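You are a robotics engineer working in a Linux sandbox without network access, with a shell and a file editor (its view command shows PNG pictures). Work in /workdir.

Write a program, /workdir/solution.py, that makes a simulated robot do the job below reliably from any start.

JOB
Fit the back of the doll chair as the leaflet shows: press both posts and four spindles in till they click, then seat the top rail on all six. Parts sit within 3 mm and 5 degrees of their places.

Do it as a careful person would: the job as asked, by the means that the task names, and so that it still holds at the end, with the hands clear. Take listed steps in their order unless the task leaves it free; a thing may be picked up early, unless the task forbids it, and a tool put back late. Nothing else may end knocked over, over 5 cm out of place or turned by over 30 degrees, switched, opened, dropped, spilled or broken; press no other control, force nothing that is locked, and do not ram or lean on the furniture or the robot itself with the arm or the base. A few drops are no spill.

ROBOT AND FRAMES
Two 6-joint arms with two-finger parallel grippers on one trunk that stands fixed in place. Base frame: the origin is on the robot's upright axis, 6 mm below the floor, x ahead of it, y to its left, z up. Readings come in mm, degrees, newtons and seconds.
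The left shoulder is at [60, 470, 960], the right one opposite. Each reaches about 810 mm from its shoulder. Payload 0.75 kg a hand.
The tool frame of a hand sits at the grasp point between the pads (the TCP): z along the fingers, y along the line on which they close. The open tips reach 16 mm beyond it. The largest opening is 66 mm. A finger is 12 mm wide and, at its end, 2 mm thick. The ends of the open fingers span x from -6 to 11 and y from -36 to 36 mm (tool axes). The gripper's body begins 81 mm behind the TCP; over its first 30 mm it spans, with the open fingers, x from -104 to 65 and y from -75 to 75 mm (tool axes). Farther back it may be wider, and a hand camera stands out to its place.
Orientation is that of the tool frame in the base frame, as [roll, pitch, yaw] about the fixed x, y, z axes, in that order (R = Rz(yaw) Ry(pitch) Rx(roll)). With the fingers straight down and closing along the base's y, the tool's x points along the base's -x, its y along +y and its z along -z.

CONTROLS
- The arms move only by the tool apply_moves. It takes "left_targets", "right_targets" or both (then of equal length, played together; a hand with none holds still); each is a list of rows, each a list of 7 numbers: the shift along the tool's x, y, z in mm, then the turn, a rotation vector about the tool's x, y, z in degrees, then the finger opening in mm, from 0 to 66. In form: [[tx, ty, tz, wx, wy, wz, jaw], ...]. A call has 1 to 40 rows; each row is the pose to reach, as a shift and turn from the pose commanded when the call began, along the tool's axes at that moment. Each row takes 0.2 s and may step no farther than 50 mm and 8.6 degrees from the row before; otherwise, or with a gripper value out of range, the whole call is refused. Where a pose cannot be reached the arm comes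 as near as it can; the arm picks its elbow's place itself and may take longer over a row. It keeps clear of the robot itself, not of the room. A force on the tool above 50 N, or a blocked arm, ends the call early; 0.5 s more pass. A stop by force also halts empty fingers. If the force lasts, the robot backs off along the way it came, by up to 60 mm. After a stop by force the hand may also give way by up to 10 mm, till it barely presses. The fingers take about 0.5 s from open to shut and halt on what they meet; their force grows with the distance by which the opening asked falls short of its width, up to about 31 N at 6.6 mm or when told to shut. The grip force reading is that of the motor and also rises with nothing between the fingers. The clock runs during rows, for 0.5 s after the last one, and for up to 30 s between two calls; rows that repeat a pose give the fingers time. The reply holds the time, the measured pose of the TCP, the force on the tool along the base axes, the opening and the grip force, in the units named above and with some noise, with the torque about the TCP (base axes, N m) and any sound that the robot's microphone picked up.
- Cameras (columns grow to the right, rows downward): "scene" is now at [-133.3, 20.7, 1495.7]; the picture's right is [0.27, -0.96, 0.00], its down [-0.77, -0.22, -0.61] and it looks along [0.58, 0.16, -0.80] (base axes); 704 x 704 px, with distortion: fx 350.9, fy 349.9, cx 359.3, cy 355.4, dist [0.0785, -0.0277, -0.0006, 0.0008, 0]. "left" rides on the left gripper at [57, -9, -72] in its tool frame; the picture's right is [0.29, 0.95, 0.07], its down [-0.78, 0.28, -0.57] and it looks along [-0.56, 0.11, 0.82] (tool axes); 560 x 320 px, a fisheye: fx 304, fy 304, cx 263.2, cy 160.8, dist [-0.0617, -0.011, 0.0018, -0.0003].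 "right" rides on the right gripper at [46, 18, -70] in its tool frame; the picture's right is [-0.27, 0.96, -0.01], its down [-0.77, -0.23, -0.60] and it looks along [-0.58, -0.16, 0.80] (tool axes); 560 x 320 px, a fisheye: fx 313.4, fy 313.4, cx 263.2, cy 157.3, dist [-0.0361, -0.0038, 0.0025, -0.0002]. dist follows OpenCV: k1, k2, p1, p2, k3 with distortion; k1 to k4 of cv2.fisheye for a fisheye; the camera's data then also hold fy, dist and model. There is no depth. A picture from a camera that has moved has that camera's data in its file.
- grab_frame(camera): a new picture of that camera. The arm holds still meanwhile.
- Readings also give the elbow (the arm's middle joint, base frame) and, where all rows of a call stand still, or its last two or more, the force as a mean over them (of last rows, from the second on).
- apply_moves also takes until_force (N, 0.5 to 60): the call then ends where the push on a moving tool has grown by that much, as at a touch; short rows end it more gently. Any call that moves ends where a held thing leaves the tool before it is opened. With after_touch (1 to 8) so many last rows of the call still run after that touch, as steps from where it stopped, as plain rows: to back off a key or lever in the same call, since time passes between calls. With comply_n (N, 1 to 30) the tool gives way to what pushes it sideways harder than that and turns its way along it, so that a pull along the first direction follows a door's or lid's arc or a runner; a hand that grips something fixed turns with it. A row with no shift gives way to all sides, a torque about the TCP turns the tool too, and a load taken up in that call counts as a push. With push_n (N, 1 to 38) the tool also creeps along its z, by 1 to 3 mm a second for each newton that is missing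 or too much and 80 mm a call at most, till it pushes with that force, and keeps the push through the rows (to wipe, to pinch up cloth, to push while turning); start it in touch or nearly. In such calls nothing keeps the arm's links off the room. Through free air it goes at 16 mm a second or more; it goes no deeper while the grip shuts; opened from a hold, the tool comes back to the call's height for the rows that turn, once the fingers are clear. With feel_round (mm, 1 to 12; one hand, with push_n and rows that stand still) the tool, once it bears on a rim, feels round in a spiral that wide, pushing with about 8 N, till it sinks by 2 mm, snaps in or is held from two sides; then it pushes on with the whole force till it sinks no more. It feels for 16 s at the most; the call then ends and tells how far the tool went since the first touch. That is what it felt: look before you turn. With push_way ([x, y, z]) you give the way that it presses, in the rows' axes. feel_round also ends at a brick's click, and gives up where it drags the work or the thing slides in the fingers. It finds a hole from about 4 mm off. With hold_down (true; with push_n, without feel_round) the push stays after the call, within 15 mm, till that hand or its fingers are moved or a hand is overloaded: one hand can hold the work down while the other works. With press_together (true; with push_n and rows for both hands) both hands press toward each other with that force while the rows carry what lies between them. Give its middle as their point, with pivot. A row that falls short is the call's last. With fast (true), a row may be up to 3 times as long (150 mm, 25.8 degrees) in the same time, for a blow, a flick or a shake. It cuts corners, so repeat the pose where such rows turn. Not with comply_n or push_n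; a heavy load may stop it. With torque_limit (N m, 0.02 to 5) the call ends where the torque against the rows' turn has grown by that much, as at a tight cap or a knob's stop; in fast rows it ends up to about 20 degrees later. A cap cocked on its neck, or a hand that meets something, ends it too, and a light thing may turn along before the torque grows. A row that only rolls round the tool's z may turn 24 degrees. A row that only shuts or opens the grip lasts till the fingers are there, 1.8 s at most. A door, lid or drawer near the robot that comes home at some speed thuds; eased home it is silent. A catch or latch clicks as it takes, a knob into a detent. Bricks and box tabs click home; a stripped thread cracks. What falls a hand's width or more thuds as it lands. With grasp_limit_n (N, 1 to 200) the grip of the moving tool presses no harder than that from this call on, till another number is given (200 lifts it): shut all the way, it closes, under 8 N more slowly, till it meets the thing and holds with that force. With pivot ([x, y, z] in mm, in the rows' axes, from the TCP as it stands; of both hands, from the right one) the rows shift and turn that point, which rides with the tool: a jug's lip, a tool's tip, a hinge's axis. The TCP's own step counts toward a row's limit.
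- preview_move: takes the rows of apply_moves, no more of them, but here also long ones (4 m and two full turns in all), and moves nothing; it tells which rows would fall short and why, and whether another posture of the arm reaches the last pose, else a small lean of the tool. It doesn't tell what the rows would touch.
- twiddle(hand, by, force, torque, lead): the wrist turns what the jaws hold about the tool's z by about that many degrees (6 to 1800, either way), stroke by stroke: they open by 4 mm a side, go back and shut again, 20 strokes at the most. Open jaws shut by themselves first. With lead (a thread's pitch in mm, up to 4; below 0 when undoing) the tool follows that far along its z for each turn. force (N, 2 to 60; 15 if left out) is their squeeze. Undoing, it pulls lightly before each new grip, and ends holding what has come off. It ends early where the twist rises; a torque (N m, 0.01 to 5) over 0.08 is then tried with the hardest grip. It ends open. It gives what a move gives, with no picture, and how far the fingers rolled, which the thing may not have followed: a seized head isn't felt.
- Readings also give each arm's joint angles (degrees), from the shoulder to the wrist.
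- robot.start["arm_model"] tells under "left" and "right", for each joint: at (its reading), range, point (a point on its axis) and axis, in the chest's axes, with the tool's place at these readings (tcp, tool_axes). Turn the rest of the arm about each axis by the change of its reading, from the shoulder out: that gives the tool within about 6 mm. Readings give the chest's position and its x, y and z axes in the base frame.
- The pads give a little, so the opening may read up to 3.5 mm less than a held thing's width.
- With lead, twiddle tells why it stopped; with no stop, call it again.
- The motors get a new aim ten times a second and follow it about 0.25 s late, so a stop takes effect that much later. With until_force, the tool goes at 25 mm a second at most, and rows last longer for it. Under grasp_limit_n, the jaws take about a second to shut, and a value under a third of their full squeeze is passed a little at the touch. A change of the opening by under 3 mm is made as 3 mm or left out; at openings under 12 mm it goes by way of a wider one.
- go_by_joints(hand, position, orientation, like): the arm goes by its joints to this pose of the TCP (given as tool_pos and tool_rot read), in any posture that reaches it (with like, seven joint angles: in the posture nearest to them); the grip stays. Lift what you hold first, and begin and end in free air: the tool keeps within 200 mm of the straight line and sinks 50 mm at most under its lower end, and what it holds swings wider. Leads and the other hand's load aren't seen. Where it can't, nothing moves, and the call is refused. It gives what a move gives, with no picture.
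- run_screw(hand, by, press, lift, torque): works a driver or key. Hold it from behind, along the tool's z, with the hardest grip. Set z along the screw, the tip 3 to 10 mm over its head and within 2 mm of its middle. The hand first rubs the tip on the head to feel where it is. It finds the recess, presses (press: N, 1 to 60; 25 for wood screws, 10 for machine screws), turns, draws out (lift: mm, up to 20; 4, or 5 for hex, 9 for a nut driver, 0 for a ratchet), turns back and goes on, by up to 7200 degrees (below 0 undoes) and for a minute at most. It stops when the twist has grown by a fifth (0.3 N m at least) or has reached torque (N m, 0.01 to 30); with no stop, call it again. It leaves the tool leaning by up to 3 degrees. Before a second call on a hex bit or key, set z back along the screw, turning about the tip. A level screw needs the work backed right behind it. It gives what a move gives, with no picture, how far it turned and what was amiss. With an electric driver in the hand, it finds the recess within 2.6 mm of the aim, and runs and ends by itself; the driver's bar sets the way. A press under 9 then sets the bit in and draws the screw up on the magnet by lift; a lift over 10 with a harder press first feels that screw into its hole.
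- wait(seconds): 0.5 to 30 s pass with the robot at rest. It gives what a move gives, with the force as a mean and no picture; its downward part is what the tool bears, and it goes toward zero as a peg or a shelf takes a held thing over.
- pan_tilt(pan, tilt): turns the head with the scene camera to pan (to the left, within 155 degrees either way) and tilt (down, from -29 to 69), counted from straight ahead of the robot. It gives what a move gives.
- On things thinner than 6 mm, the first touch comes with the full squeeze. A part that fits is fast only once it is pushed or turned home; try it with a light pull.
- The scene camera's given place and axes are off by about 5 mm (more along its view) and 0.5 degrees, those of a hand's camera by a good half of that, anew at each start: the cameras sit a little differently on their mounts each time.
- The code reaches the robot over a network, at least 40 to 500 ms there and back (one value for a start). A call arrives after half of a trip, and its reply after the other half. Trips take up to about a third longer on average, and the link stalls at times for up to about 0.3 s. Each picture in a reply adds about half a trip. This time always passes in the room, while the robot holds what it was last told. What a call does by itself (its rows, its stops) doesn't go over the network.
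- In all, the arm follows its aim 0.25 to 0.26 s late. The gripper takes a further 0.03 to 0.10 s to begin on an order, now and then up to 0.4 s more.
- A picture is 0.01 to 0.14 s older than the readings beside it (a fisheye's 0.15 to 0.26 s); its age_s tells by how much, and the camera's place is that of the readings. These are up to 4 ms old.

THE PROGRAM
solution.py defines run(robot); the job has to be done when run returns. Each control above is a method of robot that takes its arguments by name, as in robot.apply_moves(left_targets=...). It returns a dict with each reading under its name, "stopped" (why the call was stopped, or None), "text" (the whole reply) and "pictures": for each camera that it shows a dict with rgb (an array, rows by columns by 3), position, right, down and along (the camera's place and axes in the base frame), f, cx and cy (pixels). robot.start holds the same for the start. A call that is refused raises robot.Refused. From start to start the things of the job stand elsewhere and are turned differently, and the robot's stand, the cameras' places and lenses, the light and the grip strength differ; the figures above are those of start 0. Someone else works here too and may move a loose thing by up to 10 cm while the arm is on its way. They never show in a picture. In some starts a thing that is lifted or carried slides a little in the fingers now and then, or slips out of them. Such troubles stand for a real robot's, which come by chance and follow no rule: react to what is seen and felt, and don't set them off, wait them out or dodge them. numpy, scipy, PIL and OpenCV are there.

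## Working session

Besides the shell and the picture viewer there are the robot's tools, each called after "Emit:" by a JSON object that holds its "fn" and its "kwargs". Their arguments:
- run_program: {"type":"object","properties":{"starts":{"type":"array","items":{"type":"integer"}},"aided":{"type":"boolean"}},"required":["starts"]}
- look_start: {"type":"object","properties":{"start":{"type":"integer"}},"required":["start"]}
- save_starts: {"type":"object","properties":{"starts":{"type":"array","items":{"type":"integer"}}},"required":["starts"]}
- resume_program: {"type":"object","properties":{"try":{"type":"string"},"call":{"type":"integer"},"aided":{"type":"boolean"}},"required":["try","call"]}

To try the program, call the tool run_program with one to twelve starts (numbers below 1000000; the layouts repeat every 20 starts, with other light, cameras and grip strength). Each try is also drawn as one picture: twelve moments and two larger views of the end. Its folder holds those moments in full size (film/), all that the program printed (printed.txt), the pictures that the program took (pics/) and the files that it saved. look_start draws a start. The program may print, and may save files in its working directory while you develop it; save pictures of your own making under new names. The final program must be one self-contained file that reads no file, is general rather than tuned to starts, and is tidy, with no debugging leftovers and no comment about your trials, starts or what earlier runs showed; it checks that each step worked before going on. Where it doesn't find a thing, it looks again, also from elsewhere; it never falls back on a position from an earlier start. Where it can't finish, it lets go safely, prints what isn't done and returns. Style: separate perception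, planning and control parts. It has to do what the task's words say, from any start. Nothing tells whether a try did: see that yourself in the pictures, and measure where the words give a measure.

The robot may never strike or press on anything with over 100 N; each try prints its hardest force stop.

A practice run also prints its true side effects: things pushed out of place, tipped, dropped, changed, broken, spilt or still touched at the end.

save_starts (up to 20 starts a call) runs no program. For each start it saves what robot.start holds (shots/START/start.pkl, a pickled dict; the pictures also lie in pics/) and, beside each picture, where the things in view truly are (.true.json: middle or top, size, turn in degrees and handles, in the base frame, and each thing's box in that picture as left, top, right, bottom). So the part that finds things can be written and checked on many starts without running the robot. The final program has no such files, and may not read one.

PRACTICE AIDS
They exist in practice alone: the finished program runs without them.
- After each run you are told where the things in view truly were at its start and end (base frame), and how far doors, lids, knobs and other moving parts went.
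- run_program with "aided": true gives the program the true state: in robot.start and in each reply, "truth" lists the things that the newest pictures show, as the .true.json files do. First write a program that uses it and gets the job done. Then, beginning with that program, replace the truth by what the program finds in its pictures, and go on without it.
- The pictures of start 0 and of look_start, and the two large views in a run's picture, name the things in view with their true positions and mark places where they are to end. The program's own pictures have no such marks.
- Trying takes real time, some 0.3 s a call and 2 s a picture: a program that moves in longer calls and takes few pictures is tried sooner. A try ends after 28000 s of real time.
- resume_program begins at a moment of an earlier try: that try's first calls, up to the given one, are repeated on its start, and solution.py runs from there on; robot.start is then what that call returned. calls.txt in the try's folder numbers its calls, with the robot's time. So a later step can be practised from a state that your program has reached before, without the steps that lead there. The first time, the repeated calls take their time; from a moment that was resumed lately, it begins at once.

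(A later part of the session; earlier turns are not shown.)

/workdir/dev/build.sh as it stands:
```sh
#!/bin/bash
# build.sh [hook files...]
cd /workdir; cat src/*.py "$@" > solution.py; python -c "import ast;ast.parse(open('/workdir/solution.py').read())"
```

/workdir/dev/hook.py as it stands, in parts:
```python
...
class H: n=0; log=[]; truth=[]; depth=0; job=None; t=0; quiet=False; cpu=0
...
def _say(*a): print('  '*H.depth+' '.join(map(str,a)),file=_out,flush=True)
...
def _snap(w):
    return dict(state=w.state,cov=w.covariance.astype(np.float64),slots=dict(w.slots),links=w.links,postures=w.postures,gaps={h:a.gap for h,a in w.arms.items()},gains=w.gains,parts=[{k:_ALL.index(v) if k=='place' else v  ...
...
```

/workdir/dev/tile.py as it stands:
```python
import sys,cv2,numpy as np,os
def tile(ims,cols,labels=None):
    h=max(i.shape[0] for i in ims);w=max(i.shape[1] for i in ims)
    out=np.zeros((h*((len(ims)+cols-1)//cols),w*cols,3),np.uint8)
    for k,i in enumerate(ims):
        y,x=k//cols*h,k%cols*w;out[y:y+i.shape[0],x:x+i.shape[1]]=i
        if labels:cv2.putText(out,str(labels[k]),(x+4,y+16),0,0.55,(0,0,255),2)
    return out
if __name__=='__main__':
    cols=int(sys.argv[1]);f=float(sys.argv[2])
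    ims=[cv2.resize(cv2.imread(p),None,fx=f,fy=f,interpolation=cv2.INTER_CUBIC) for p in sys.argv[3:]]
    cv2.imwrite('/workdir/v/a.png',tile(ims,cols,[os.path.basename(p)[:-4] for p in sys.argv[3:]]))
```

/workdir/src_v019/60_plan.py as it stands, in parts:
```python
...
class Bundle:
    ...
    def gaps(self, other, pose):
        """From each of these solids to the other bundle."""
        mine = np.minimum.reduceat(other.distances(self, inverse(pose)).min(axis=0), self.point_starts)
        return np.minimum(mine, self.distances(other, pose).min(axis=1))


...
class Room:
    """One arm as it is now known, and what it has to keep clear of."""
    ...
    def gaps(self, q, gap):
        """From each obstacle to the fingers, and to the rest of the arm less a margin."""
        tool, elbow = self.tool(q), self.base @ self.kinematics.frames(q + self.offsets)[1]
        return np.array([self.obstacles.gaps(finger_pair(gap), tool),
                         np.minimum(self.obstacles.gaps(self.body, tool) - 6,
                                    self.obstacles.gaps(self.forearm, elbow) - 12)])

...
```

Emit:
{"fn": "run_program", "kwargs": {"starts": [31001,32004,33009,34010,35015,36016,37018,38019,39012,40013,41002,42005]}}

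```text
start 31001: the program ran to its end; ended at 159 s after 90 calls; force stops 0; side effects: none; picture: runs/019_start31001/film.png
truly, at the start (base frame, mm): top rail middle [506.0, 186.0, 775.0], turned -78.0 degrees; back post middle [399.0, 273.0, 820.0], turned -152.0 degrees; back post middle [385.0, 197.0, 820.0], turned -21.0 degrees; spindle middle [322.0, -145.0, 820.0], turned 35.0 degrees; spindle middle [308.0, -222.0, 820.0], turned -28.0 degrees; spindle middle [417.0, -163.0, 820.0], turned -92.0 degrees; spindle middle [403.0, -239.0, 820.0], turned -133.0 degrees; doll chair middle [437.0, 0.0, 810.0], turned -100.0 degrees; chair work board middle [418.0, 4.0, 754.0], turned -100.0 degrees; chair leaflet middle [654.0, -339.0, 867.0], turned -100.0 degrees
truly, at the end (base frame, mm): top rail middle [506.0, 186.0, 775.0], turned -78.0 degrees; back post middle [481.0, -75.0, 912.0], turned -131.0 degrees; back post middle [385.0, 197.0, 820.0], turned -21.0 degrees; spindle middle [322.0, -145.0, 820.0], turned 35.0 degrees; spindle middle [308.0, -222.0, 820.0], turned -28.0 degrees; spindle middle [417.0, -163.0, 820.0], turned -92.0 degrees; spindle middle [403.0, -239.0, 820.0], turned -133.0 degrees; doll chair middle [437.0, 0.0, 810.0], turned -100.0 degrees; chair work board middle [418.0, 4.0, 754.0], turned -100.0 degrees; chair leaflet middle [654.0, -339.0, 867.0], turned -100.0 degrees
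Trouble: there is no free way for the right arm.
Trouble: there is no free way for the right arm.
Trouble: there is no free way for the right arm.
Trouble: there is no free way for the right arm.
Trouble: there is no free way for the right arm.
Trouble: there is no free way for the right arm.
Trouble: there is no free way for the right arm.
Trouble: there is no free way for the right arm.
Trouble: there is no free way for the right arm.
Trouble: there is no free way for the right arm.
Trouble: there is no free way for the right arm.
Trouble: there is no free way for the right arm.
Trouble: there is no free way for the right arm.
Trouble: there is no free way for the right arm.
Not fitted: post 2, spindle 1, spindle 2, spindle 3, spindle 4, top rail.

start 32004: the program ran to its end; ended at 601 s after 312 calls; force stops 0; side effects: none; picture: runs/019_start32004/film.png
truly, at the start (base frame, mm): top rail middle [473.0, 282.0, 773.0], turned -100.0 degrees; back post middle [362.0, 331.0, 819.0], turned -57.0 degrees; back post middle [357.0, 252.0, 819.0], turned 16.0 degrees; spindle middle [331.0, -104.0, 819.0], turned -24.0 degrees; spindle middle [325.0, -183.0, 819.0], turned -179.0 degrees; spindle middle [430.0, -111.0, 819.0], turned 138.0 degrees; spindle middle [424.0, -191.0, 819.0], turned 70.0 degrees; doll chair middle [432.0, 58.0, 809.0], turned -94.0 degrees; chair work board middle [412.0, 59.0, 752.0], turned -94.0 degrees; chair leaflet middle [699.0, -226.0, 859.0], turned -98.0 degrees
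truly, at the end (base frame, mm): top rail middle [490.0, 53.0, 982.0], turned -94.0 degrees; back post middle [485.0, -14.0, 913.0], turned 1.0 degrees; back post middle [494.0, 121.0, 913.0], turned 69.0 degrees; spindle middle [492.0, 92.0, 913.0], turned -3.0 degrees; spindle middle [487.0, 15.0, 913.0], turned -150.0 degrees; spindle middle [489.0, 41.0, 913.0], turned 70.0 degrees; spindle middle [490.0, 66.0, 913.0], turned 10.0 degrees; doll chair middle [432.0, 58.0, 809.0], turned -94.0 degrees
All six sticks have clicked home and the top rail is seated.

start 33009: the program ran to its end; ended at 658 s after 327 calls; force stops 0; side effects: none; picture: runs/019_start33009/film.png
truly, at the start (base frame, mm): top rail middle [450.0, 289.0, 786.0], turned 87.0 degrees; back post middle [322.0, 334.0, 831.0], turned -154.0 degrees; back post middle [337.0, 258.0, 831.0], turned 124.0 degrees; spindle middle [402.0, -83.0, 831.0], turned 143.0 degrees; spindle middle [417.0, -159.0, 831.0], turned 67.0 degrees; spindle middle [497.0, -65.0, 831.0], turned 156.0 degrees; spindle middle [511.0, -141.0, 831.0], turned 113.0 degrees; doll chair middle [456.0, 94.0, 820.0], turned -79.0 degrees; chair work board middle [438.0, 91.0, 765.0], turned -79.0 degrees; folded teal t-shirt middle [585.0, -576.0, 776.0]; folded teal t-shirt middle [592.0, -572.0, 756.0]
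truly, at the end (base frame, mm): top rail middle [512.0, 104.0, 989.0], turned 101.0 degrees; back post middle [524.0, 40.0, 922.0], turned -95.0 degrees; back post middle [499.0, 169.0, 922.0], turned 172.0 degrees; spindle middle [505.0, 142.0, 922.0], turned 171.0 degrees; spindle middle [509.0, 117.0, 922.0], turned 115.0 degrees; spindle middle [519.0, 68.0, 922.0], turned 72.0 degrees; spindle middle [514.0, 92.0, 922.0], turned 63.0 degrees; doll chair middle [457.0, 94.0, 821.0], turned -79.0 degrees
Trouble: there is no free way for the left arm.
All six sticks have clicked home and the top rail is seated.

start 34010: the program ran to its end; ended at 690 s after 358 calls; force stops 0; side effects: none; picture: runs/019_start34010/film.png
truly, at the start (base frame, mm): top rail middle [432.0, 290.0, 776.0], turned 180.0 degrees; back post middle [300.0, 324.0, 820.0], turned -133.0 degrees; back post middle [306.0, 248.0, 820.0], turned 2.0 degrees; spindle middle [334.0, -96.0, 820.0], turned -159.0 degrees; spindle middle [340.0, -172.0, 820.0], turned -164.0 degrees; spindle middle [429.0, -88.0, 820.0], turned -159.0 degrees; spindle middle [435.0, -165.0, 820.0], turned 149.0 degrees; doll chair middle [407.0, 73.0, 810.0], turned -85.0 degrees; chair work board middle [387.0, 72.0, 755.0], turned -85.0 degrees; chair leaflet middle [663.0, -49.0, 866.0], turned -85.0 degrees
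truly, at the end (base frame, mm): top rail middle [462.0, 77.0, 978.0], turned 95.0 degrees; back post middle [467.0, 13.0, 911.0], turned -79.0 degrees; back post middle [457.0, 143.0, 911.0], turned 48.0 degrees; spindle middle [459.0, 115.0, 911.0], turned -130.0 degrees; spindle middle [461.0, 90.0, 911.0], turned -143.0 degrees; spindle middle [465.0, 40.0, 911.0], turned 109.0 degrees; spindle middle [463.0, 65.0, 911.0], turned 115.0 degrees; doll chair middle [407.0, 73.0, 811.0], turned -85.0 degrees
All six sticks have clicked home and the top rail is seated.

start 35015: the program ran to its end; ended at 593 s after 299 calls; force stops 0; side effects: none; picture: runs/019_start35015/film.png
truly, at the start (base frame, mm): top rail middle [505.0, 213.0, 781.0], turned -63.0 degrees; back post middle [379.0, 259.0, 825.0], turned 54.0 degrees; back post middle [377.0, 184.0, 825.0], turned -23.0 degrees; spindle middle [370.0, -152.0, 825.0], turned 174.0 degrees; spindle middle [368.0, -227.0, 825.0], turned -152.0 degrees; spindle middle [463.0, -154.0, 825.0], turned -10.0 degrees; spindle middle [462.0, -229.0, 825.0], turned -141.0 degrees; doll chair middle [457.0, 5.0, 815.0], turned -91.0 degrees; chair work board middle [439.0, 6.0, 761.0], turned -91.0 degrees
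truly, at the end (base frame, mm): top rail middle [512.0, 3.0, 978.0], turned -91.0 degrees; back post middle [510.0, -60.0, 913.0], turned 94.0 degrees; back post middle [513.0, 67.0, 913.0], turned -6.0 degrees; spindle middle [511.0, -33.0, 913.0], turned -154.0 degrees; spindle middle [513.0, 40.0, 913.0], turned -134.0 degrees; spindle middle [511.0, -8.0, 913.0], turned -71.0 degrees; spindle middle [512.0, 16.0, 913.0], turned -147.0 degrees; doll chair middle [458.0, 5.0, 815.0], turned -91.0 degrees
All six sticks have clicked home and the top rail is seated.

start 36016: the program ran to its end; ended at 636 s after 295 calls; force stops 0; side effects: none; picture: runs/019_start36016/film.png
truly, at the start (base frame, mm): top rail middle [394.0, 298.0, 772.0], turned -65.0 degrees; back post middle [252.0, 354.0, 816.0], turned -140.0 degrees; back post middle [261.0, 278.0, 816.0], turned -122.0 degrees; spindle middle [300.0, -64.0, 816.0], turned 51.0 degrees; spindle middle [308.0, -140.0, 816.0], turned 51.0 degrees; spindle middle [395.0, -54.0, 816.0], turned -88.0 degrees; spindle middle [403.0, -130.0, 816.0], turned -79.0 degrees; doll chair middle [367.0, 107.0, 806.0], turned -84.0 degrees; chair work board middle [348.0, 105.0, 751.0], turned -84.0 degrees
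truly, at the end (base frame, mm): top rail middle [422.0, 112.0, 974.0], turned -83.0 degrees; back post middle [429.0, 48.0, 907.0], turned -81.0 degrees; back post middle [415.0, 177.0, 907.0], turned -50.0 degrees; spindle middle [426.0, 76.0, 907.0], turned 22.0 degrees; spindle middle [421.0, 125.0, 907.0], turned 64.0 degrees; spindle middle [424.0, 100.0, 907.0], turned -129.0 degrees; spindle middle [418.0, 150.0, 907.0], turned -47.0 degrees; doll chair middle [367.0, 107.0, 807.0], turned -84.0 degrees; chair work board middle [348.0, 105.0, 751.0], turned -84.0 degrees; folded teal t-shirt middle [408.0, -606.0, 762.0]
All six sticks have clicked home and the top rail is seated.

start 37018: the program ran to its end; ended at 698 s after 314 calls; force stops 0; side effects: none; picture: runs/019_start37018/film.png
truly, at the start (base frame, mm): top rail middle [451.0, 201.0, 769.0], turned -63.0 degrees; back post middle [353.0, 266.0, 814.0], turned 77.0 degrees; back post middle [341.0, 191.0, 814.0], turned -90.0 degrees; spindle middle [283.0, -147.0, 814.0], turned -179.0 degrees; spindle middle [271.0, -222.0, 814.0], turned -85.0 degrees; spindle middle [377.0, -163.0, 814.0], turned -88.0 degrees; spindle middle [365.0, -238.0, 814.0], turned 97.0 degrees; doll chair middle [395.0, -2.0, 804.0], turned -100.0 degrees; chair work board middle [376.0, 2.0, 749.0], turned -100.0 degrees; chair leaflet middle [611.0, -312.0, 862.0], turned -94.0 degrees
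truly, at the end (base frame, mm): top rail middle [450.0, -12.0, 971.0], turned -100.0 degrees; back post middle [439.0, -75.0, 904.0], turned 93.0 degrees; back post middle [461.0, 53.0, 904.0], turned -44.0 degrees; spindle middle [456.0, 26.0, 904.0], turned -150.0 degrees; spindle middle [444.0, -48.0, 904.0], turned -1.0 degrees; spindle middle [448.0, -23.0, 904.0], turned -164.0 degrees; spindle middle [452.0, 1.0, 904.0], turned 77.0 degrees; chair leaflet middle [611.0, -312.0, 862.0], turned -94.0 degrees; doll chair middle [395.0, -2.0, 804.0], turned -100.0 degrees
Trouble: there is no free way for the left arm.
All six sticks have clicked home and the top rail is seated.

start 38019: the program ran to its end; ended at 325 s after 177 calls; force stops 0; side effects: none; picture: runs/019_start38019/film.png
truly, at the start (base frame, mm): top rail middle [460.0, 256.0, 770.0], turned 53.0 degrees; back post middle [349.0, 318.0, 815.0], turned -114.0 degrees; back post middle [357.0, 241.0, 815.0], turned 116.0 degrees; spindle middle [393.0, -104.0, 815.0], turned -39.0 degrees; spindle middle [401.0, -181.0, 815.0], turned -40.0 degrees; spindle middle [489.0, -94.0, 815.0], turned -103.0 degrees; spindle middle [497.0, -171.0, 815.0], turned -19.0 degrees; doll chair middle [463.0, 68.0, 805.0], turned -84.0 degrees; chair work board middle [443.0, 66.0, 750.0], turned -84.0 degrees
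truly, at the end (base frame, mm): top rail middle [460.0, 256.0, 770.0], turned 53.0 degrees; back post middle [525.0, 9.0, 907.0], turned -58.0 degrees; back post middle [511.0, 139.0, 907.0], turned -172.0 degrees; spindle middle [514.0, 111.0, 907.0], turned -9.0 degrees; spindle middle [401.0, -181.0, 815.0], turned -40.0 degrees; spindle middle [489.0, -94.0, 815.0], turned -103.0 degrees; spindle middle [497.0, -171.0, 815.0], turned -19.0 degrees; doll chair middle [463.0, 68.0, 805.0], turned -84.0 degrees; chair work board middle [443.0, 66.0, 750.0], turned -84.0 degrees; chair leaflet middle [739.0, -188.0, 855.0], turned -85.0 degrees
Trouble: there is no free way for the left arm.
Trouble: there is no free way for the left arm.
Trouble: there is no free way for the left arm.
Trouble: there is no free way for the left arm.
Trouble: there is no free way for the left arm.
Trouble: there is no free way for the left arm.
Trouble: there is no free way for the left arm.
Trouble: there is no free way for the left arm.
Trouble: there is no free way for the left arm.
Trouble: there is no free way for the left arm.
Trouble: there is no free way for the left arm.
Trouble: there is no free way for the left arm.
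Trouble: there is no free way for the left arm.
Trouble: there is no free way for the left arm.
Not fitted: spindle 2, spindle 3, spindle 4, top rail.

start 39012: the program ran to its end; ended at 794 s after 361 calls; force stops 0; side effects: none; picture: runs/019_start39012/film.png
truly, at the start (base frame, mm): top rail middle [623.0, 239.0, 770.0], turned 88.0 degrees; back post middle [506.0, 331.0, 814.0], turned -153.0 degrees; back post middle [491.0, 257.0, 814.0], turned -157.0 degrees; spindle middle [425.0, -76.0, 814.0], turned 49.0 degrees; spindle middle [410.0, -150.0, 814.0], turned 83.0 degrees; spindle middle [517.0, -95.0, 814.0], turned -159.0 degrees; spindle middle [503.0, -169.0, 814.0], turned 113.0 degrees; folded teal t-shirt middle [337.0, -617.0, 761.0]; folded teal t-shirt middle [345.0, -619.0, 741.0]; doll chair middle [539.0, 64.0, 804.0], turned -101.0 degrees; chair work board middle [521.0, 68.0, 750.0], turned -101.0 degrees; pink tester pot middle [351.0, -1040.0, 752.0], turned -101.0 degrees
truly, at the end (base frame, mm): top rail middle [594.0, 54.0, 969.0], turned 78.0 degrees; back post middle [581.0, -9.0, 904.0], turned -122.0 degrees; back post middle [606.0, 117.0, 904.0], turned -133.0 degrees; spindle middle [600.0, 90.0, 904.0], turned 74.0 degrees; spindle middle [586.0, 18.0, 904.0], turned 97.0 degrees; spindle middle [591.0, 42.0, 904.0], turned 131.0 degrees; spindle middle [596.0, 66.0, 904.0], turned 63.0 degrees; doll chair middle [540.0, 64.0, 804.0], turned -101.0 degrees; folded teal t-shirt middle [337.0, -617.0, 761.0]
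All six sticks have clicked home and the top rail is seated.

start 40013: the program ran to its end; ended at 818 s after 375 calls; force stops 0; side effects: none; picture: runs/019_start40013/film.png
truly, at the start (base frame, mm): top rail middle [509.0, 245.0, 778.0], turned -144.0 degrees; back post middle [391.0, 272.0, 822.0], turned 150.0 degrees; back post middle [397.0, 197.0, 822.0], turned -99.0 degrees; spindle middle [427.0, -138.0, 822.0], turned 104.0 degrees; spindle middle [433.0, -212.0, 822.0], turned 143.0 degrees; spindle middle [520.0, -130.0, 822.0], turned 29.0 degrees; spindle middle [526.0, -204.0, 822.0], turned 111.0 degrees; doll chair middle [497.0, 28.0, 812.0], turned -85.0 degrees; chair work board middle [478.0, 26.0, 758.0], turned -85.0 degrees
truly, at the end (base frame, mm): top rail middle [551.0, 32.0, 975.0], turned 95.0 degrees; back post middle [556.0, -31.0, 911.0], turned -172.0 degrees; back post middle [545.0, 96.0, 911.0], turned -98.0 degrees; spindle middle [552.0, 20.0, 911.0], turned 69.0 degrees; spindle middle [547.0, 69.0, 911.0], turned 91.0 degrees; spindle middle [554.0, -4.0, 911.0], turned -51.0 degrees; spindle middle [550.0, 44.0, 911.0], turned 68.0 degrees; doll chair middle [497.0, 28.0, 812.0], turned -85.0 degrees
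All six sticks have clicked home and the top rail is seated.

start 41002: the program ran to its end; ended at 574 s after 278 calls; force stops 0; side effects: none; picture: runs/019_start41002/film.png
truly, at the start (base frame, mm): top rail middle [419.0, 337.0, 781.0], turned -74.0 degrees; back post middle [292.0, 363.0, 827.0], turned 136.0 degrees; back post middle [301.0, 284.0, 827.0], turned -44.0 degrees; spindle middle [339.0, -71.0, 827.0], turned 161.0 degrees; spindle middle [347.0, -150.0, 827.0], turned -19.0 degrees; spindle middle [437.0, -61.0, 827.0], turned -69.0 degrees; spindle middle [446.0, -140.0, 827.0], turned -119.0 degrees; doll chair middle [409.0, 106.0, 817.0], turned -84.0 degrees; chair work board middle [390.0, 104.0, 759.0], turned -84.0 degrees
truly, at the end (base frame, mm): top rail middle [467.0, 111.0, 990.0], turned -84.0 degrees; back post middle [474.0, 45.0, 921.0], turned -172.0 degrees; back post middle [460.0, 179.0, 921.0], turned 18.0 degrees; spindle middle [471.0, 73.0, 921.0], turned 151.0 degrees; spindle middle [465.0, 125.0, 921.0], turned -1.0 degrees; spindle middle [468.0, 99.0, 921.0], turned -89.0 degrees; spindle middle [463.0, 150.0, 921.0], turned -79.0 degrees; doll chair middle [410.0, 106.0, 817.0], turned -84.0 degrees; chair work board middle [390.0, 104.0, 759.0], turned -84.0 degrees
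All six sticks have clicked home and the top rail is seated.

start 42005: the program ran to its end; ended at 687 s after 315 calls; force stops 0; side effects: none; picture: runs/019_start42005/film.png
truly, at the start (base frame, mm): top rail middle [484.0, 136.0, 781.0], turned 24.0 degrees; back post middle [400.0, 216.0, 824.0], turned 14.0 degrees; back post middle [385.0, 143.0, 824.0], turned -126.0 degrees; spindle middle [317.0, -186.0, 824.0], turned 158.0 degrees; spindle middle [302.0, -259.0, 824.0], turned -170.0 degrees; spindle middle [408.0, -205.0, 824.0], turned -55.0 degrees; spindle middle [393.0, -278.0, 824.0], turned 5.0 degrees; doll chair middle [431.0, -48.0, 814.0], turned -102.0 degrees; chair work board middle [413.0, -44.0, 761.0], turned -102.0 degrees; chair leaflet middle [611.0, -368.0, 871.0], turned -100.0 degrees
truly, at the end (base frame, mm): top rail middle [395.0, -1.0, 886.0], turned 169.0 degrees; back post middle [497.0, 3.0, 913.0], turned -26.0 degrees; back post middle [471.0, -121.0, 913.0], turned 166.0 degrees; spindle middle [477.0, -94.0, 913.0], turned -176.0 degrees; spindle middle [487.0, -47.0, 913.0], turned 142.0 degrees; spindle middle [482.0, -71.0, 913.0], turned -124.0 degrees; spindle middle [492.0, -23.0, 913.0], turned -32.0 degrees; doll chair middle [431.0, -48.0, 815.0], turned -102.0 degrees; chair work board middle [413.0, -44.0, 761.0], turned -102.0 degrees; chair leaflet middle [611.0, -368.0, 871.0], turned -100.0 degrees
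Trouble: there is no free way for the left arm.
Trouble: there is no free way for the left arm.
Trouble: there is no free way for the left arm.
Trouble: there is no free way for the left arm.
Trouble: there is no free way for the left arm.
Trouble: there is no free way for the left arm.
Trouble: there is no free way for the left arm.
Trouble: there is no free way for the left arm.
Trouble: there is no free way for the left arm.
Trouble: there is no free way for the left arm.
Trouble: there is no free way for the left arm.
Trouble: there is no free way for the left arm.
Trouble: there is no free way for the left arm.
Trouble: there is no free way for the left arm.
Not fitted: top rail.
```

View /workdir/runs/019_start31001/film.png

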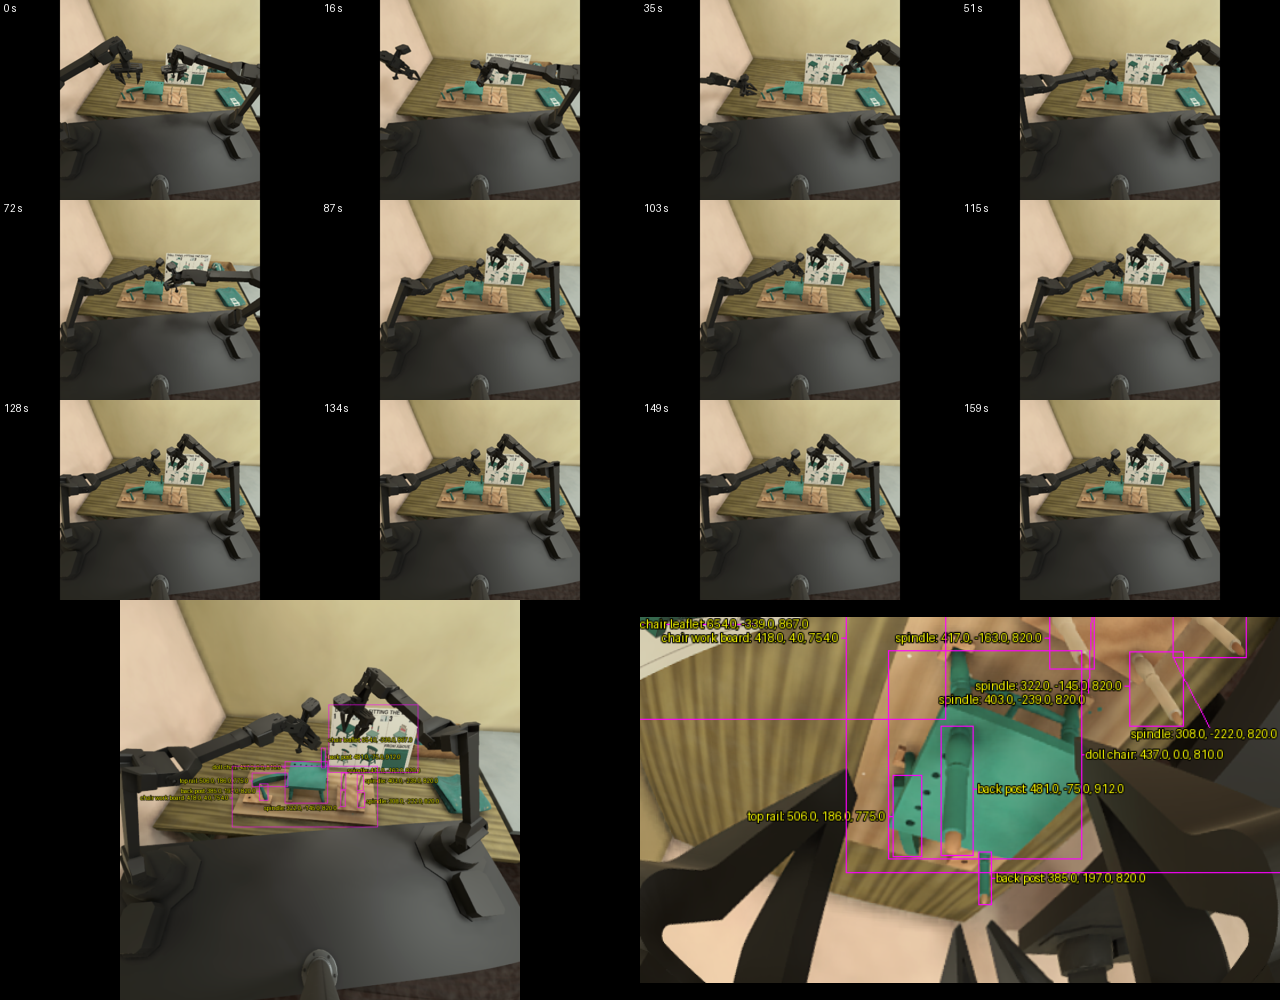

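```bash
cd /workdir && for s in 31001 38019 42005; do echo == $s; ls runs/019_start$s; tail -32 runs/019_start$s/calls.txt | cut -c1-220 | head -12; done; cat dev/hook.py; diff src_v014/60_plan.py src/60_plan.py
```

```text
== 31001
calls.txt
film
film.png
pics
printed.txt
solution.py
59 123.1 s apply_moves
60 124.3 s apply_moves
61 124.5 s grab_frame
62 126.5 s apply_moves
63 127.7 s apply_moves
64 127.8 s grab_frame
65 129.8 s apply_moves
66 131.0 s apply_moves
67 131.1 s grab_frame
68 133.1 s apply_moves
69 134.3 s apply_moves
70 134.4 s grab_frame
== 38019
calls.txt
film
film.png
pics
printed.txt
solution.py
146 282.9 s apply_moves
147 284.2 s apply_moves
148 284.4 s grab_frame
149 287.1 s apply_moves
150 288.4 s apply_moves
151 288.6 s grab_frame
152 291.3 s apply_moves
153 292.6 s apply_moves
154 292.8 s grab_frame
155 295.5 s apply_moves
156 296.8 s apply_moves
157 297.0 s grab_frame
== 42005
calls.txt
film
film.png
pics
printed.txt
solution.py
284 646.2 s apply_moves
285 647.6 s apply_moves
286 647.8 s grab_frame
287 649.8 s apply_moves
288 651.3 s apply_moves
289 651.5 s grab_frame
290 653.5 s apply_moves
291 655.0 s apply_moves
292 655.2 s grab_frame
293 657.2 s apply_moves
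294 658.6 s apply_moves
295 658.9 s grab_frame


# ---------------------------------------------------------------- development hooks
import sys, pickle, time, traceback
np.set_printoptions(precision=2, suppress=True, linewidth=220)
class H: n=0; log=[]; truth=[]; depth=0; job=None; t=0; quiet=False; cpu=0
def _pl(p): return None if p is None else 'C' if p is CREST else 'h%d'%[0,5,1,2,3,4][HOLES.index(p)] if p in HOLES else 's%d'%STANDS.index(p) if p in STANDS else 'r%d'%RESTS.index(p)
_ALL=HOLES+STANDS+RESTS+[CREST,None]
def _short(a):
    if isinstance(a,Place): return _pl(a)
    if isinstance(a,list) and a and isinstance(a[0],(Part,Place)): return ','.join(map(_short,a))
    if callable(a): return getattr(a,'__name__','f')
    if isinstance(a,Step): return f"Step({a.part.name},{_pl(a.place)},{a.side},z{a.grasp[2,3]:.0f} y{a.grasp[1,3]:.0f} d{angle_between(a.grasp[:3,2],UP)-90:.0f} c{a.cost:.1f})"
    if isinstance(a,Part): return a.name
    if isinstance(a,np.ndarray): return str(a[:3,3].round(1)) if a.shape==(4,4) else str(a.round(1).tolist()) if a.size<7 else '..'
    if not isinstance(a,Fit) and isinstance(a,(list,tuple)) and len(a) and isinstance(a[0],np.ndarray): return '..'
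    if isinstance(a,Fit): return f"fit {sum(a.found.values()):.0f}/{sum(a.expected.values()):.0f} s{a.surprise:.1f}"
    return str(a)[:70]
_out=open('trace.txt','w')
def _say(*a): print('  '*H.depth+' '.join(map(str,a)),file=_out,flush=True)
def _trace(cls,name):
    f=getattr(cls,name)
    def g(self,*a,**k):
        _say(f'> {name}',*map(_short,a),f'[#{H.n} t{H.t:.0f}]');H.depth+=1
        try:
            r=f(self,*a,**k)
            if r is not None:_say('=',_short(r))
            return r
        except Exception as e:
            if not getattr(e,'told',0):_say('!!',repr(e));e.told=1
            raise
        finally: H.depth-=1
    setattr(cls,name,g)
def _overlay(w,cam,name):
    pic=w.pictures[cam];ft=w.fitter(cam);M=ft.poses_at(w.state)
    m=Marks(pic,ft.bodies,{b.name for b in ft.bodies}-{'stand','legs','left hand','right hand',OTHER.get(cam,'')+' fingers'},M,M[None]*0,np.zeros(11))
    F=2;im=cv2.resize(np.clip(pic.rgb,0,255).astype(np.uint8)[...,::-1],None,fx=F,fy=F,interpolation=cv2.INTER_CUBIC)
    if m.edge_count:
        m.search(3);o,f=m.match(np.zeros((1,len(m.pixels))),1.)
        for u,k in zip(m.pixels,f[0]>.3):cv2.circle(im,(int(((u[0]+.5)*F-.5)*8),int(((u[1]+.5)*F-.5)*8)),8,(0,255,0) if k else (0,0,255),-1,cv2.LINE_AA,3)
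    cv2.imwrite(name,im if cam=='scene' else im[::-1,::-1])
def _truth(w,part):
    kind={POST:'back post',SPINDLE:'spindle',RAIL:'top rail'}[part.shape];P=w.pose(part.name)
    c=carry(P,[0,0,19 if part.shape is RAIL else STICK/2])
    t=min((x for x in H.truth if x['name']==kind),key=lambda x:np.linalg.norm(c-x['centre']),default=None)
    return '' if t is None else f"err {(c-t['centre']).round(1)} tilt {angle_between(P[:3,2],UP):.1f}/{t.get('tilt')}"
class _Robot:
    def __init__(s,r): s.r=r;s.start=r.start;s.Refused=r.Refused
    def __getattr__(s,name):
        def call(**k):
            d=getattr(s.r,name)(**k);H.n+=1;H.t=d.get('t',H.t)
            t=d.get('truth') or [];t=t['things'] if isinstance(t,dict) else t
            if name=='grab_frame':H.truth=t
            H.log.append((H.n,name,k,{a:b for a,b in d.items() if a not in('pictures','text')},{c:{a:b for a,b in p.items() if a!='rgb'} for c,p in (d.get('pictures') or {}).items()}))
            if name=='grab_frame':cv2.imwrite(f'p{H.n:03d}.png',np.asarray(d['pictures'][k['camera']]['rgb'],np.uint8)[...,::-1])
            else:
                h=k.get('hand') or ('left' if 'left_targets' in k else 'right')
                extra=[l for l in d['text'].split('\n') if l.strip() and not l.startswith(('t:','left_','right_','chest','head','left joints','right joints'))]
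                _say(f'#{H.n}',h[0],len(k.get(h+'_targets',[])),'t',d['t'],'F',d.get(h+'_mean force',d[h+'_contact_force']),'gap',d[h+'_finger_gap'],'z',d[h+'_tool_pos'][2],d['stopped'] or '',extra or '')
            return d
        return call
def _snap(w):
    return dict(state=w.state,cov=w.covariance.astype(np.float64),slots=dict(w.slots),links=w.links,postures=w.postures,gaps={h:a.gap for h,a in w.arms.items()},gains=w.gains,parts=[{k:_ALL.index(v) if k=='place' else v for k,v in vars(p).items() if k!='shape'} for p in w.parts])
_take=World.take_picture
def take_picture(w,cam,data):
    _take(w,cam,data);H.log.append((H.n,'world',cam,_snap(w)))
World.take_picture=take_picture
_match=World.match
def match(w,cam,sought,*a,**k):
    t=time.process_time();f=_match(w,cam,sought,*a,**k);t=time.process_time()-t
    if H.job is not None and w is not H.job.world and cam=='scene' and sys._getframe(1).f_code.co_name in('match_kit','spot_loose_parts'):_say(f'#{H.n} scene check',len(sought),_short(f))
    if H.job is not None and w is H.job.world:
        part=next((p for p in w.parts if {p.name}==set(sought)),None);more=''
        if part:
            more=_truth(w,part);par=w.links[part.name][0]
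            if par in SIDES:
                M=w.relative(part.name,par);ax=unit(M[:3,2]);z=carry(inverse(M),PINCH)[2];o=carry(M,[0,0,z])-PINCH;more+=f' pinch z{z:.1f} y{o[1]:.1f} d{o@np.cross([0,1,0],ax):.1f} dip {np.degrees(np.arctan2(-ax[2],-ax[0])):.1f} {np.degrees(ax[1]):.1f}'
            C=w.relative(part.name,'chair');m=carry(C,part.mates)
            if par in SIDES or part.place not in STANDS:
                tgt=min((carry(p.pose@turn_z(a),part.mates) for p in HOLES+STANDS+[CREST] for a in (0,180) if p.shape is part.shape),key=lambda t:np.linalg.norm(t-m))
                more+=f" miss {(m-tgt).round(1).tolist()} lean {np.degrees(C[:2,2]).round(1)} doubt {w.doubt(w.slopes(part.name,'chair',part.mates)):.2f}"
        elif 'seat' in sought:
            B=w.pose('board');c=[x for x in H.truth if x['name']=='doll chair']
            more=f"board {B[:3,3].round(1)} {bearing(B[:3,0]):.1f} {np.linalg.norm(B[:3,0]):.4f} chair {w.state[w.slots['chair']][[0,1,5]].round(1)}"+(f" err {(carry(w.pose('chair'),[-1.6,0,0])-[*c[0]['centre'][:2],c[0]['foot_top_z'][1]]).round(1)}" if c else '')
        _say(f'#{H.n} {cam}',part.name if part else 'kit' if 'seat' in sought else sought,_short(f),more,f'({t:.1f}s)')
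        _overlay(w,cam,f'o{H.n:03d}_{cam}.jpg')
    return f
World.match=match
for _c in (Worker,Job,Search):
    for _n,_f in list(vars(_c).items()):
        if callable(_f) and not isinstance(_f,(staticmethod,type)) and _n not in ('__init__','call','photograph','look','check_holds','watch_held','head_views','overview','take_lookout','note_click','persist','undone','holding','misses','travel_to','on_level','outlines','sweep','unexplained','choose') and (_c,_n)!=(Search,'slide'): _trace(_c,_n)
_init=Worker.__init__
def init(self,robot):
    _init(self,robot);H.job=self
Worker.__init__=init
_run=run
def run(robot):
    try: _run(_Robot(robot))
    except Exception as e: traceback.print_exc(file=_out);_out.flush();print('EXC',repr(e))
    finally:
        print('END calls',H.n,'t',H.t,'cpu',round(time.process_time()));pickle.dump(H.log,open('log.pkl','wb'))
_sink=Arm.sink
def sink(a,depth):
    w=H.job.world;p=w.held_by(a.side);m=lambda:carry(w.relative(p.name,'chair'),p.mates).mean(axis=0);q,b=a.q,m();_sink(a,depth);_say('SINK',a.side,f'{depth:.1f}',(m()-b).round(1),(a.q-q).round(2))
Arm.sink=sink
76c76
<     def line(self, start, goal):
---
>     def line(self, start, goal, spacing=5.0):
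79c79
<         count = int(max(np.linalg.norm(step[:3]) / 5, np.linalg.norm(step[3:]) / 3)) + 1
---
>         count = int(max(np.linalg.norm(step[:3]) / spacing, np.linalg.norm(step[3:]) / 3)) + 1
158,159d157
< PINCH = np.array([2.5, 0.0, 6.5])
< FINGER_CORNER = np.array([7.6, 0.0, 17.0])
```

```bash
cd /workdir && cat >> dev/hook.py <<'E'
_route=Room.route
def route(room,start,goal):
    t=time.process_time();r=_route(room,start,goal);t=time.process_time()-t
    H.log.append((H.n,'route',room.side,_snap(H.job.world),start,goal,r))
    if r is None:
        g=[room.gaps(q,room.gap).min(axis=0) for q in (start,goal)]
        _say('NOROUTE',room.side,start,goal,[(room.names[x.argmin()],round(float(x.min()),1)) for x in g],f'{t:.1f}s')
    elif t>1.0:_say('SLOWROUTE',len(r),f'{t:.1f}s')
    return r
Room.route=route
E
cat dev/lib.py; dev/build.sh dev/hook.py
```

```text
import glob,json,pickle,sys,time,os
sys.path.insert(0,'/workdir/dev')
for _f in sorted(glob.glob('/workdir/src/*.py')): exec(compile(open(_f).read(),_f,'exec'))
from tile import tile
np.set_printoptions(precision=2,suppress=True,linewidth=200)
def loadpic(path):
    p=json.load(open(path+'.json'));p['rgb']=cv2.imread(path+'.png')[...,::-1].copy();return p
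def big(pic,f=2): return cv2.resize(np.clip(pic.rgb,0,255).astype(np.uint8)[...,::-1],None,fx=f,fy=f,interpolation=cv2.INTER_CUBIC)
def dots(im,uv,col,f=2,r=1,th=-1):
    for u in np.asarray(uv).reshape(-1,2):
        if np.abs(u).max()<5000: cv2.circle(im,(int(round(((u[0]+.5)*f-.5)*8)),int(round(((u[1]+.5)*f-.5)*8))),int(r*8),col,th,cv2.LINE_AA,3)
def truejig(s):
    t=json.load(open(f'/workdir/shots/{s%20}/pics/000_scene.true.json'))['things']
    g=lambda n:[x for x in t if x['name']==n]
    c=g('doll chair')[0];P=np.array([x['centre'][:2] for x in g('back post')+g('spindle')]+[c['centre'][:2]])
    A=np.r_[[s.pose[0,3]+1j*s.pose[1,3] for s in STANDS],-1.6];a,b=np.polyfit(A,P[:,0]+1j*P[:,1],1)
    return np.array([b.real,b.imag,c['foot_top_z'][1],np.degrees(np.angle(a)),abs(a)])
def toolpose(d,h):
    T=shift(*d[h+'_tool_pos']);T[:3,:3]=Rotation.from_euler('xyz',d[h+'_tool_rot'],degrees=True).as_matrix();return T
def warp(pic,M,O,A,B,w,h):
    u,v=np.meshgrid(np.arange(w),np.arange(h));uv=pic.project(carry(M,np.array(O)+u[...,None]*np.array(A)+v[...,None]*np.array(B))).astype(np.float32)
    return np.clip(cv2.remap(pic.rgb,uv[...,0],uv[...,1],cv2.INTER_CUBIC),0,255).astype(np.uint8)[...,::-1].copy()
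def stickview(pic,M,shape,r=8,grid=True):
    eye=inverse(M)[:3,3];a=unit(np.cross(eye,UP))
    im=warp(pic,M,-16*a+[0,0,110],a/r,-UP/r,32*r,130*r)
    e=shape.edges(eye);n=np.cross(a,UP);w=e.points-eye;X=eye-w*((eye@n)/(w@n))[:,None]
    dots(im,np.c_[(X@a+16)*r,(110-X[:,2])*r],(0,0,255),1,1)
    if grid:
        for z in range(-10,110,10):cv2.putText(im,f'-{z}',(0,(110-z)*r+4),0,.4,(255,0,0),1)
    return im
```

Emit:
{"fn": "run_program", "kwargs": {"starts": [31001,38019,42005,33009]}}

```text
start 31001: the program ran to its end; ended at 535 s after 280 calls; force stops 0; side effects: none; picture: runs/020_start31001/film.png
truly, at the start (base frame, mm): top rail middle [506.0, 186.0, 775.0], turned -78.0 degrees; back post middle [399.0, 273.0, 820.0], turned -152.0 degrees; back post middle [385.0, 197.0, 820.0], turned -21.0 degrees; spindle middle [322.0, -145.0, 820.0], turned 35.0 degrees; spindle middle [308.0, -222.0, 820.0], turned -28.0 degrees; spindle middle [417.0, -163.0, 820.0], turned -92.0 degrees; spindle middle [403.0, -239.0, 820.0], turned -133.0 degrees; doll chair middle [437.0, 0.0, 810.0], turned -100.0 degrees; chair work board middle [418.0, 4.0, 754.0], turned -100.0 degrees; chair leaflet middle [654.0, -339.0, 867.0], turned -100.0 degrees
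truly, at the end (base frame, mm): top rail middle [492.0, -10.0, 979.0], turned -100.0 degrees; back post middle [481.0, -75.0, 912.0], turned -135.0 degrees; back post middle [505.0, 55.0, 912.0], turned 9.0 degrees; spindle middle [486.0, -47.0, 912.0], turned 61.0 degrees; spindle middle [495.0, 3.0, 912.0], turned -56.0 degrees; spindle middle [490.0, -22.0, 912.0], turned -148.0 degrees; spindle middle [499.0, 27.0, 912.0], turned 164.0 degrees; chair leaflet middle [654.0, -339.0, 867.0], turned -100.0 degrees; doll chair middle [437.0, 0.0, 810.0], turned -100.0 degrees
All six sticks have clicked home and the top rail is seated.
END calls 280 t 535.0 cpu 69

start 38019: the program ran to its end; ended at 660 s after 341 calls; force stops 0; side effects: none; picture: runs/020_start38019/film.png
truly, at the start (base frame, mm): top rail middle [460.0, 256.0, 770.0], turned 53.0 degrees; back post middle [349.0, 318.0, 815.0], turned -114.0 degrees; back post middle [357.0, 241.0, 815.0], turned 116.0 degrees; spindle middle [393.0, -104.0, 815.0], turned -39.0 degrees; spindle middle [401.0, -181.0, 815.0], turned -40.0 degrees; spindle middle [489.0, -94.0, 815.0], turned -103.0 degrees; spindle middle [497.0, -171.0, 815.0], turned -19.0 degrees; doll chair middle [463.0, 68.0, 805.0], turned -84.0 degrees; chair work board middle [443.0, 66.0, 750.0], turned -84.0 degrees
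truly, at the end (base frame, mm): top rail middle [518.0, 74.0, 974.0], turned 96.0 degrees; back post middle [525.0, 9.0, 907.0], turned -58.0 degrees; back post middle [512.0, 139.0, 907.0], turned -180.0 degrees; spindle middle [514.0, 111.0, 907.0], turned -6.0 degrees; spindle middle [517.0, 86.0, 907.0], turned 12.0 degrees; spindle middle [522.0, 36.0, 907.0], turned 176.0 degrees; spindle middle [520.0, 61.0, 907.0], turned -68.0 degrees; doll chair middle [463.0, 68.0, 805.0], turned -84.0 degrees
All six sticks have clicked home and the top rail is seated.
END calls 341 t 659.7 cpu 64

start 42005: the program ran to its end; ended at 684 s after 319 calls; force stops 0; side effects: none; picture: runs/020_start42005/film.png
truly, at the start (base frame, mm): top rail middle [484.0, 136.0, 781.0], turned 24.0 degrees; back post middle [400.0, 216.0, 824.0], turned 14.0 degrees; back post middle [385.0, 143.0, 824.0], turned -126.0 degrees; spindle middle [317.0, -186.0, 824.0], turned 158.0 degrees; spindle middle [302.0, -259.0, 824.0], turned -170.0 degrees; spindle middle [408.0, -205.0, 824.0], turned -55.0 degrees; spindle middle [393.0, -278.0, 824.0], turned 5.0 degrees; doll chair middle [431.0, -48.0, 814.0], turned -102.0 degrees; chair work board middle [413.0, -44.0, 761.0], turned -102.0 degrees; chair leaflet middle [611.0, -368.0, 871.0], turned -100.0 degrees
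truly, at the end (base frame, mm): top rail middle [394.0, 0.0, 886.0], turned 169.0 degrees; back post middle [497.0, 3.0, 913.0], turned -14.0 degrees; back post middle [471.0, -121.0, 913.0], turned 164.0 degrees; spindle middle [477.0, -94.0, 913.0], turned -177.0 degrees; spindle middle [487.0, -47.0, 913.0], turned 142.0 degrees; spindle middle [482.0, -71.0, 913.0], turned -124.0 degrees; spindle middle [492.0, -23.0, 913.0], turned -45.0 degrees; doll chair middle [431.0, -48.0, 815.0], turned -102.0 degrees; chair work board middle [413.0, -44.0, 761.0], turned -102.0 degrees
Trouble: there is no free way for the left arm.
Trouble: there is no free way for the left arm.
Trouble: there is no free way for the left arm.
Trouble: there is no free way for the left arm.
Trouble: there is no free way for the left arm.
Trouble: there is no free way for the left arm.
Trouble: there is no free way for the left arm.
Trouble: there is no free way for the left arm.
Trouble: there is no free way for the left arm.
Trouble: there is no free way for the left arm.
Trouble: there is no free way for the left arm.
Trouble: there is no free way for the left arm.
Trouble: there is no free way for the left arm.
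Trouble: there is no free way for the left arm.
Not fitted: top rail.
END calls 319 t 683.6 cpu 82

start 33009: the program ran to its end; ended at 658 s after 325 calls; force stops 0; side effects: none; picture: runs/020_start33009/film.png
truly, at the start (base frame, mm): top rail middle [450.0, 289.0, 786.0], turned 87.0 degrees; back post middle [322.0, 334.0, 831.0], turned -154.0 degrees; back post middle [337.0, 258.0, 831.0], turned 124.0 degrees; spindle middle [402.0, -83.0, 831.0], turned 143.0 degrees; spindle middle [417.0, -159.0, 831.0], turned 67.0 degrees; spindle middle [497.0, -65.0, 831.0], turned 156.0 degrees; spindle middle [511.0, -141.0, 831.0], turned 113.0 degrees; doll chair middle [456.0, 94.0, 820.0], turned -79.0 degrees; chair work board middle [438.0, 91.0, 765.0], turned -79.0 degrees; folded teal t-shirt middle [585.0, -576.0, 776.0]; folded teal t-shirt middle [592.0, -572.0, 756.0]
truly, at the end (base frame, mm): top rail middle [512.0, 105.0, 989.0], turned 101.0 degrees; back post middle [524.0, 40.0, 922.0], turned -87.0 degrees; back post middle [499.0, 169.0, 922.0], turned -178.0 degrees; spindle middle [505.0, 142.0, 922.0], turned 166.0 degrees; spindle middle [509.0, 117.0, 922.0], turned 116.0 degrees; spindle middle [519.0, 68.0, 922.0], turned 72.0 degrees; spindle middle [514.0, 92.0, 922.0], turned 62.0 degrees; doll chair middle [457.0, 94.0, 821.0], turned -79.0 degrees
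Trouble: there is no free way for the left arm.
All six sticks have clicked home and the top rail is seated.
END calls 325 t 657.9 cpu 74
```

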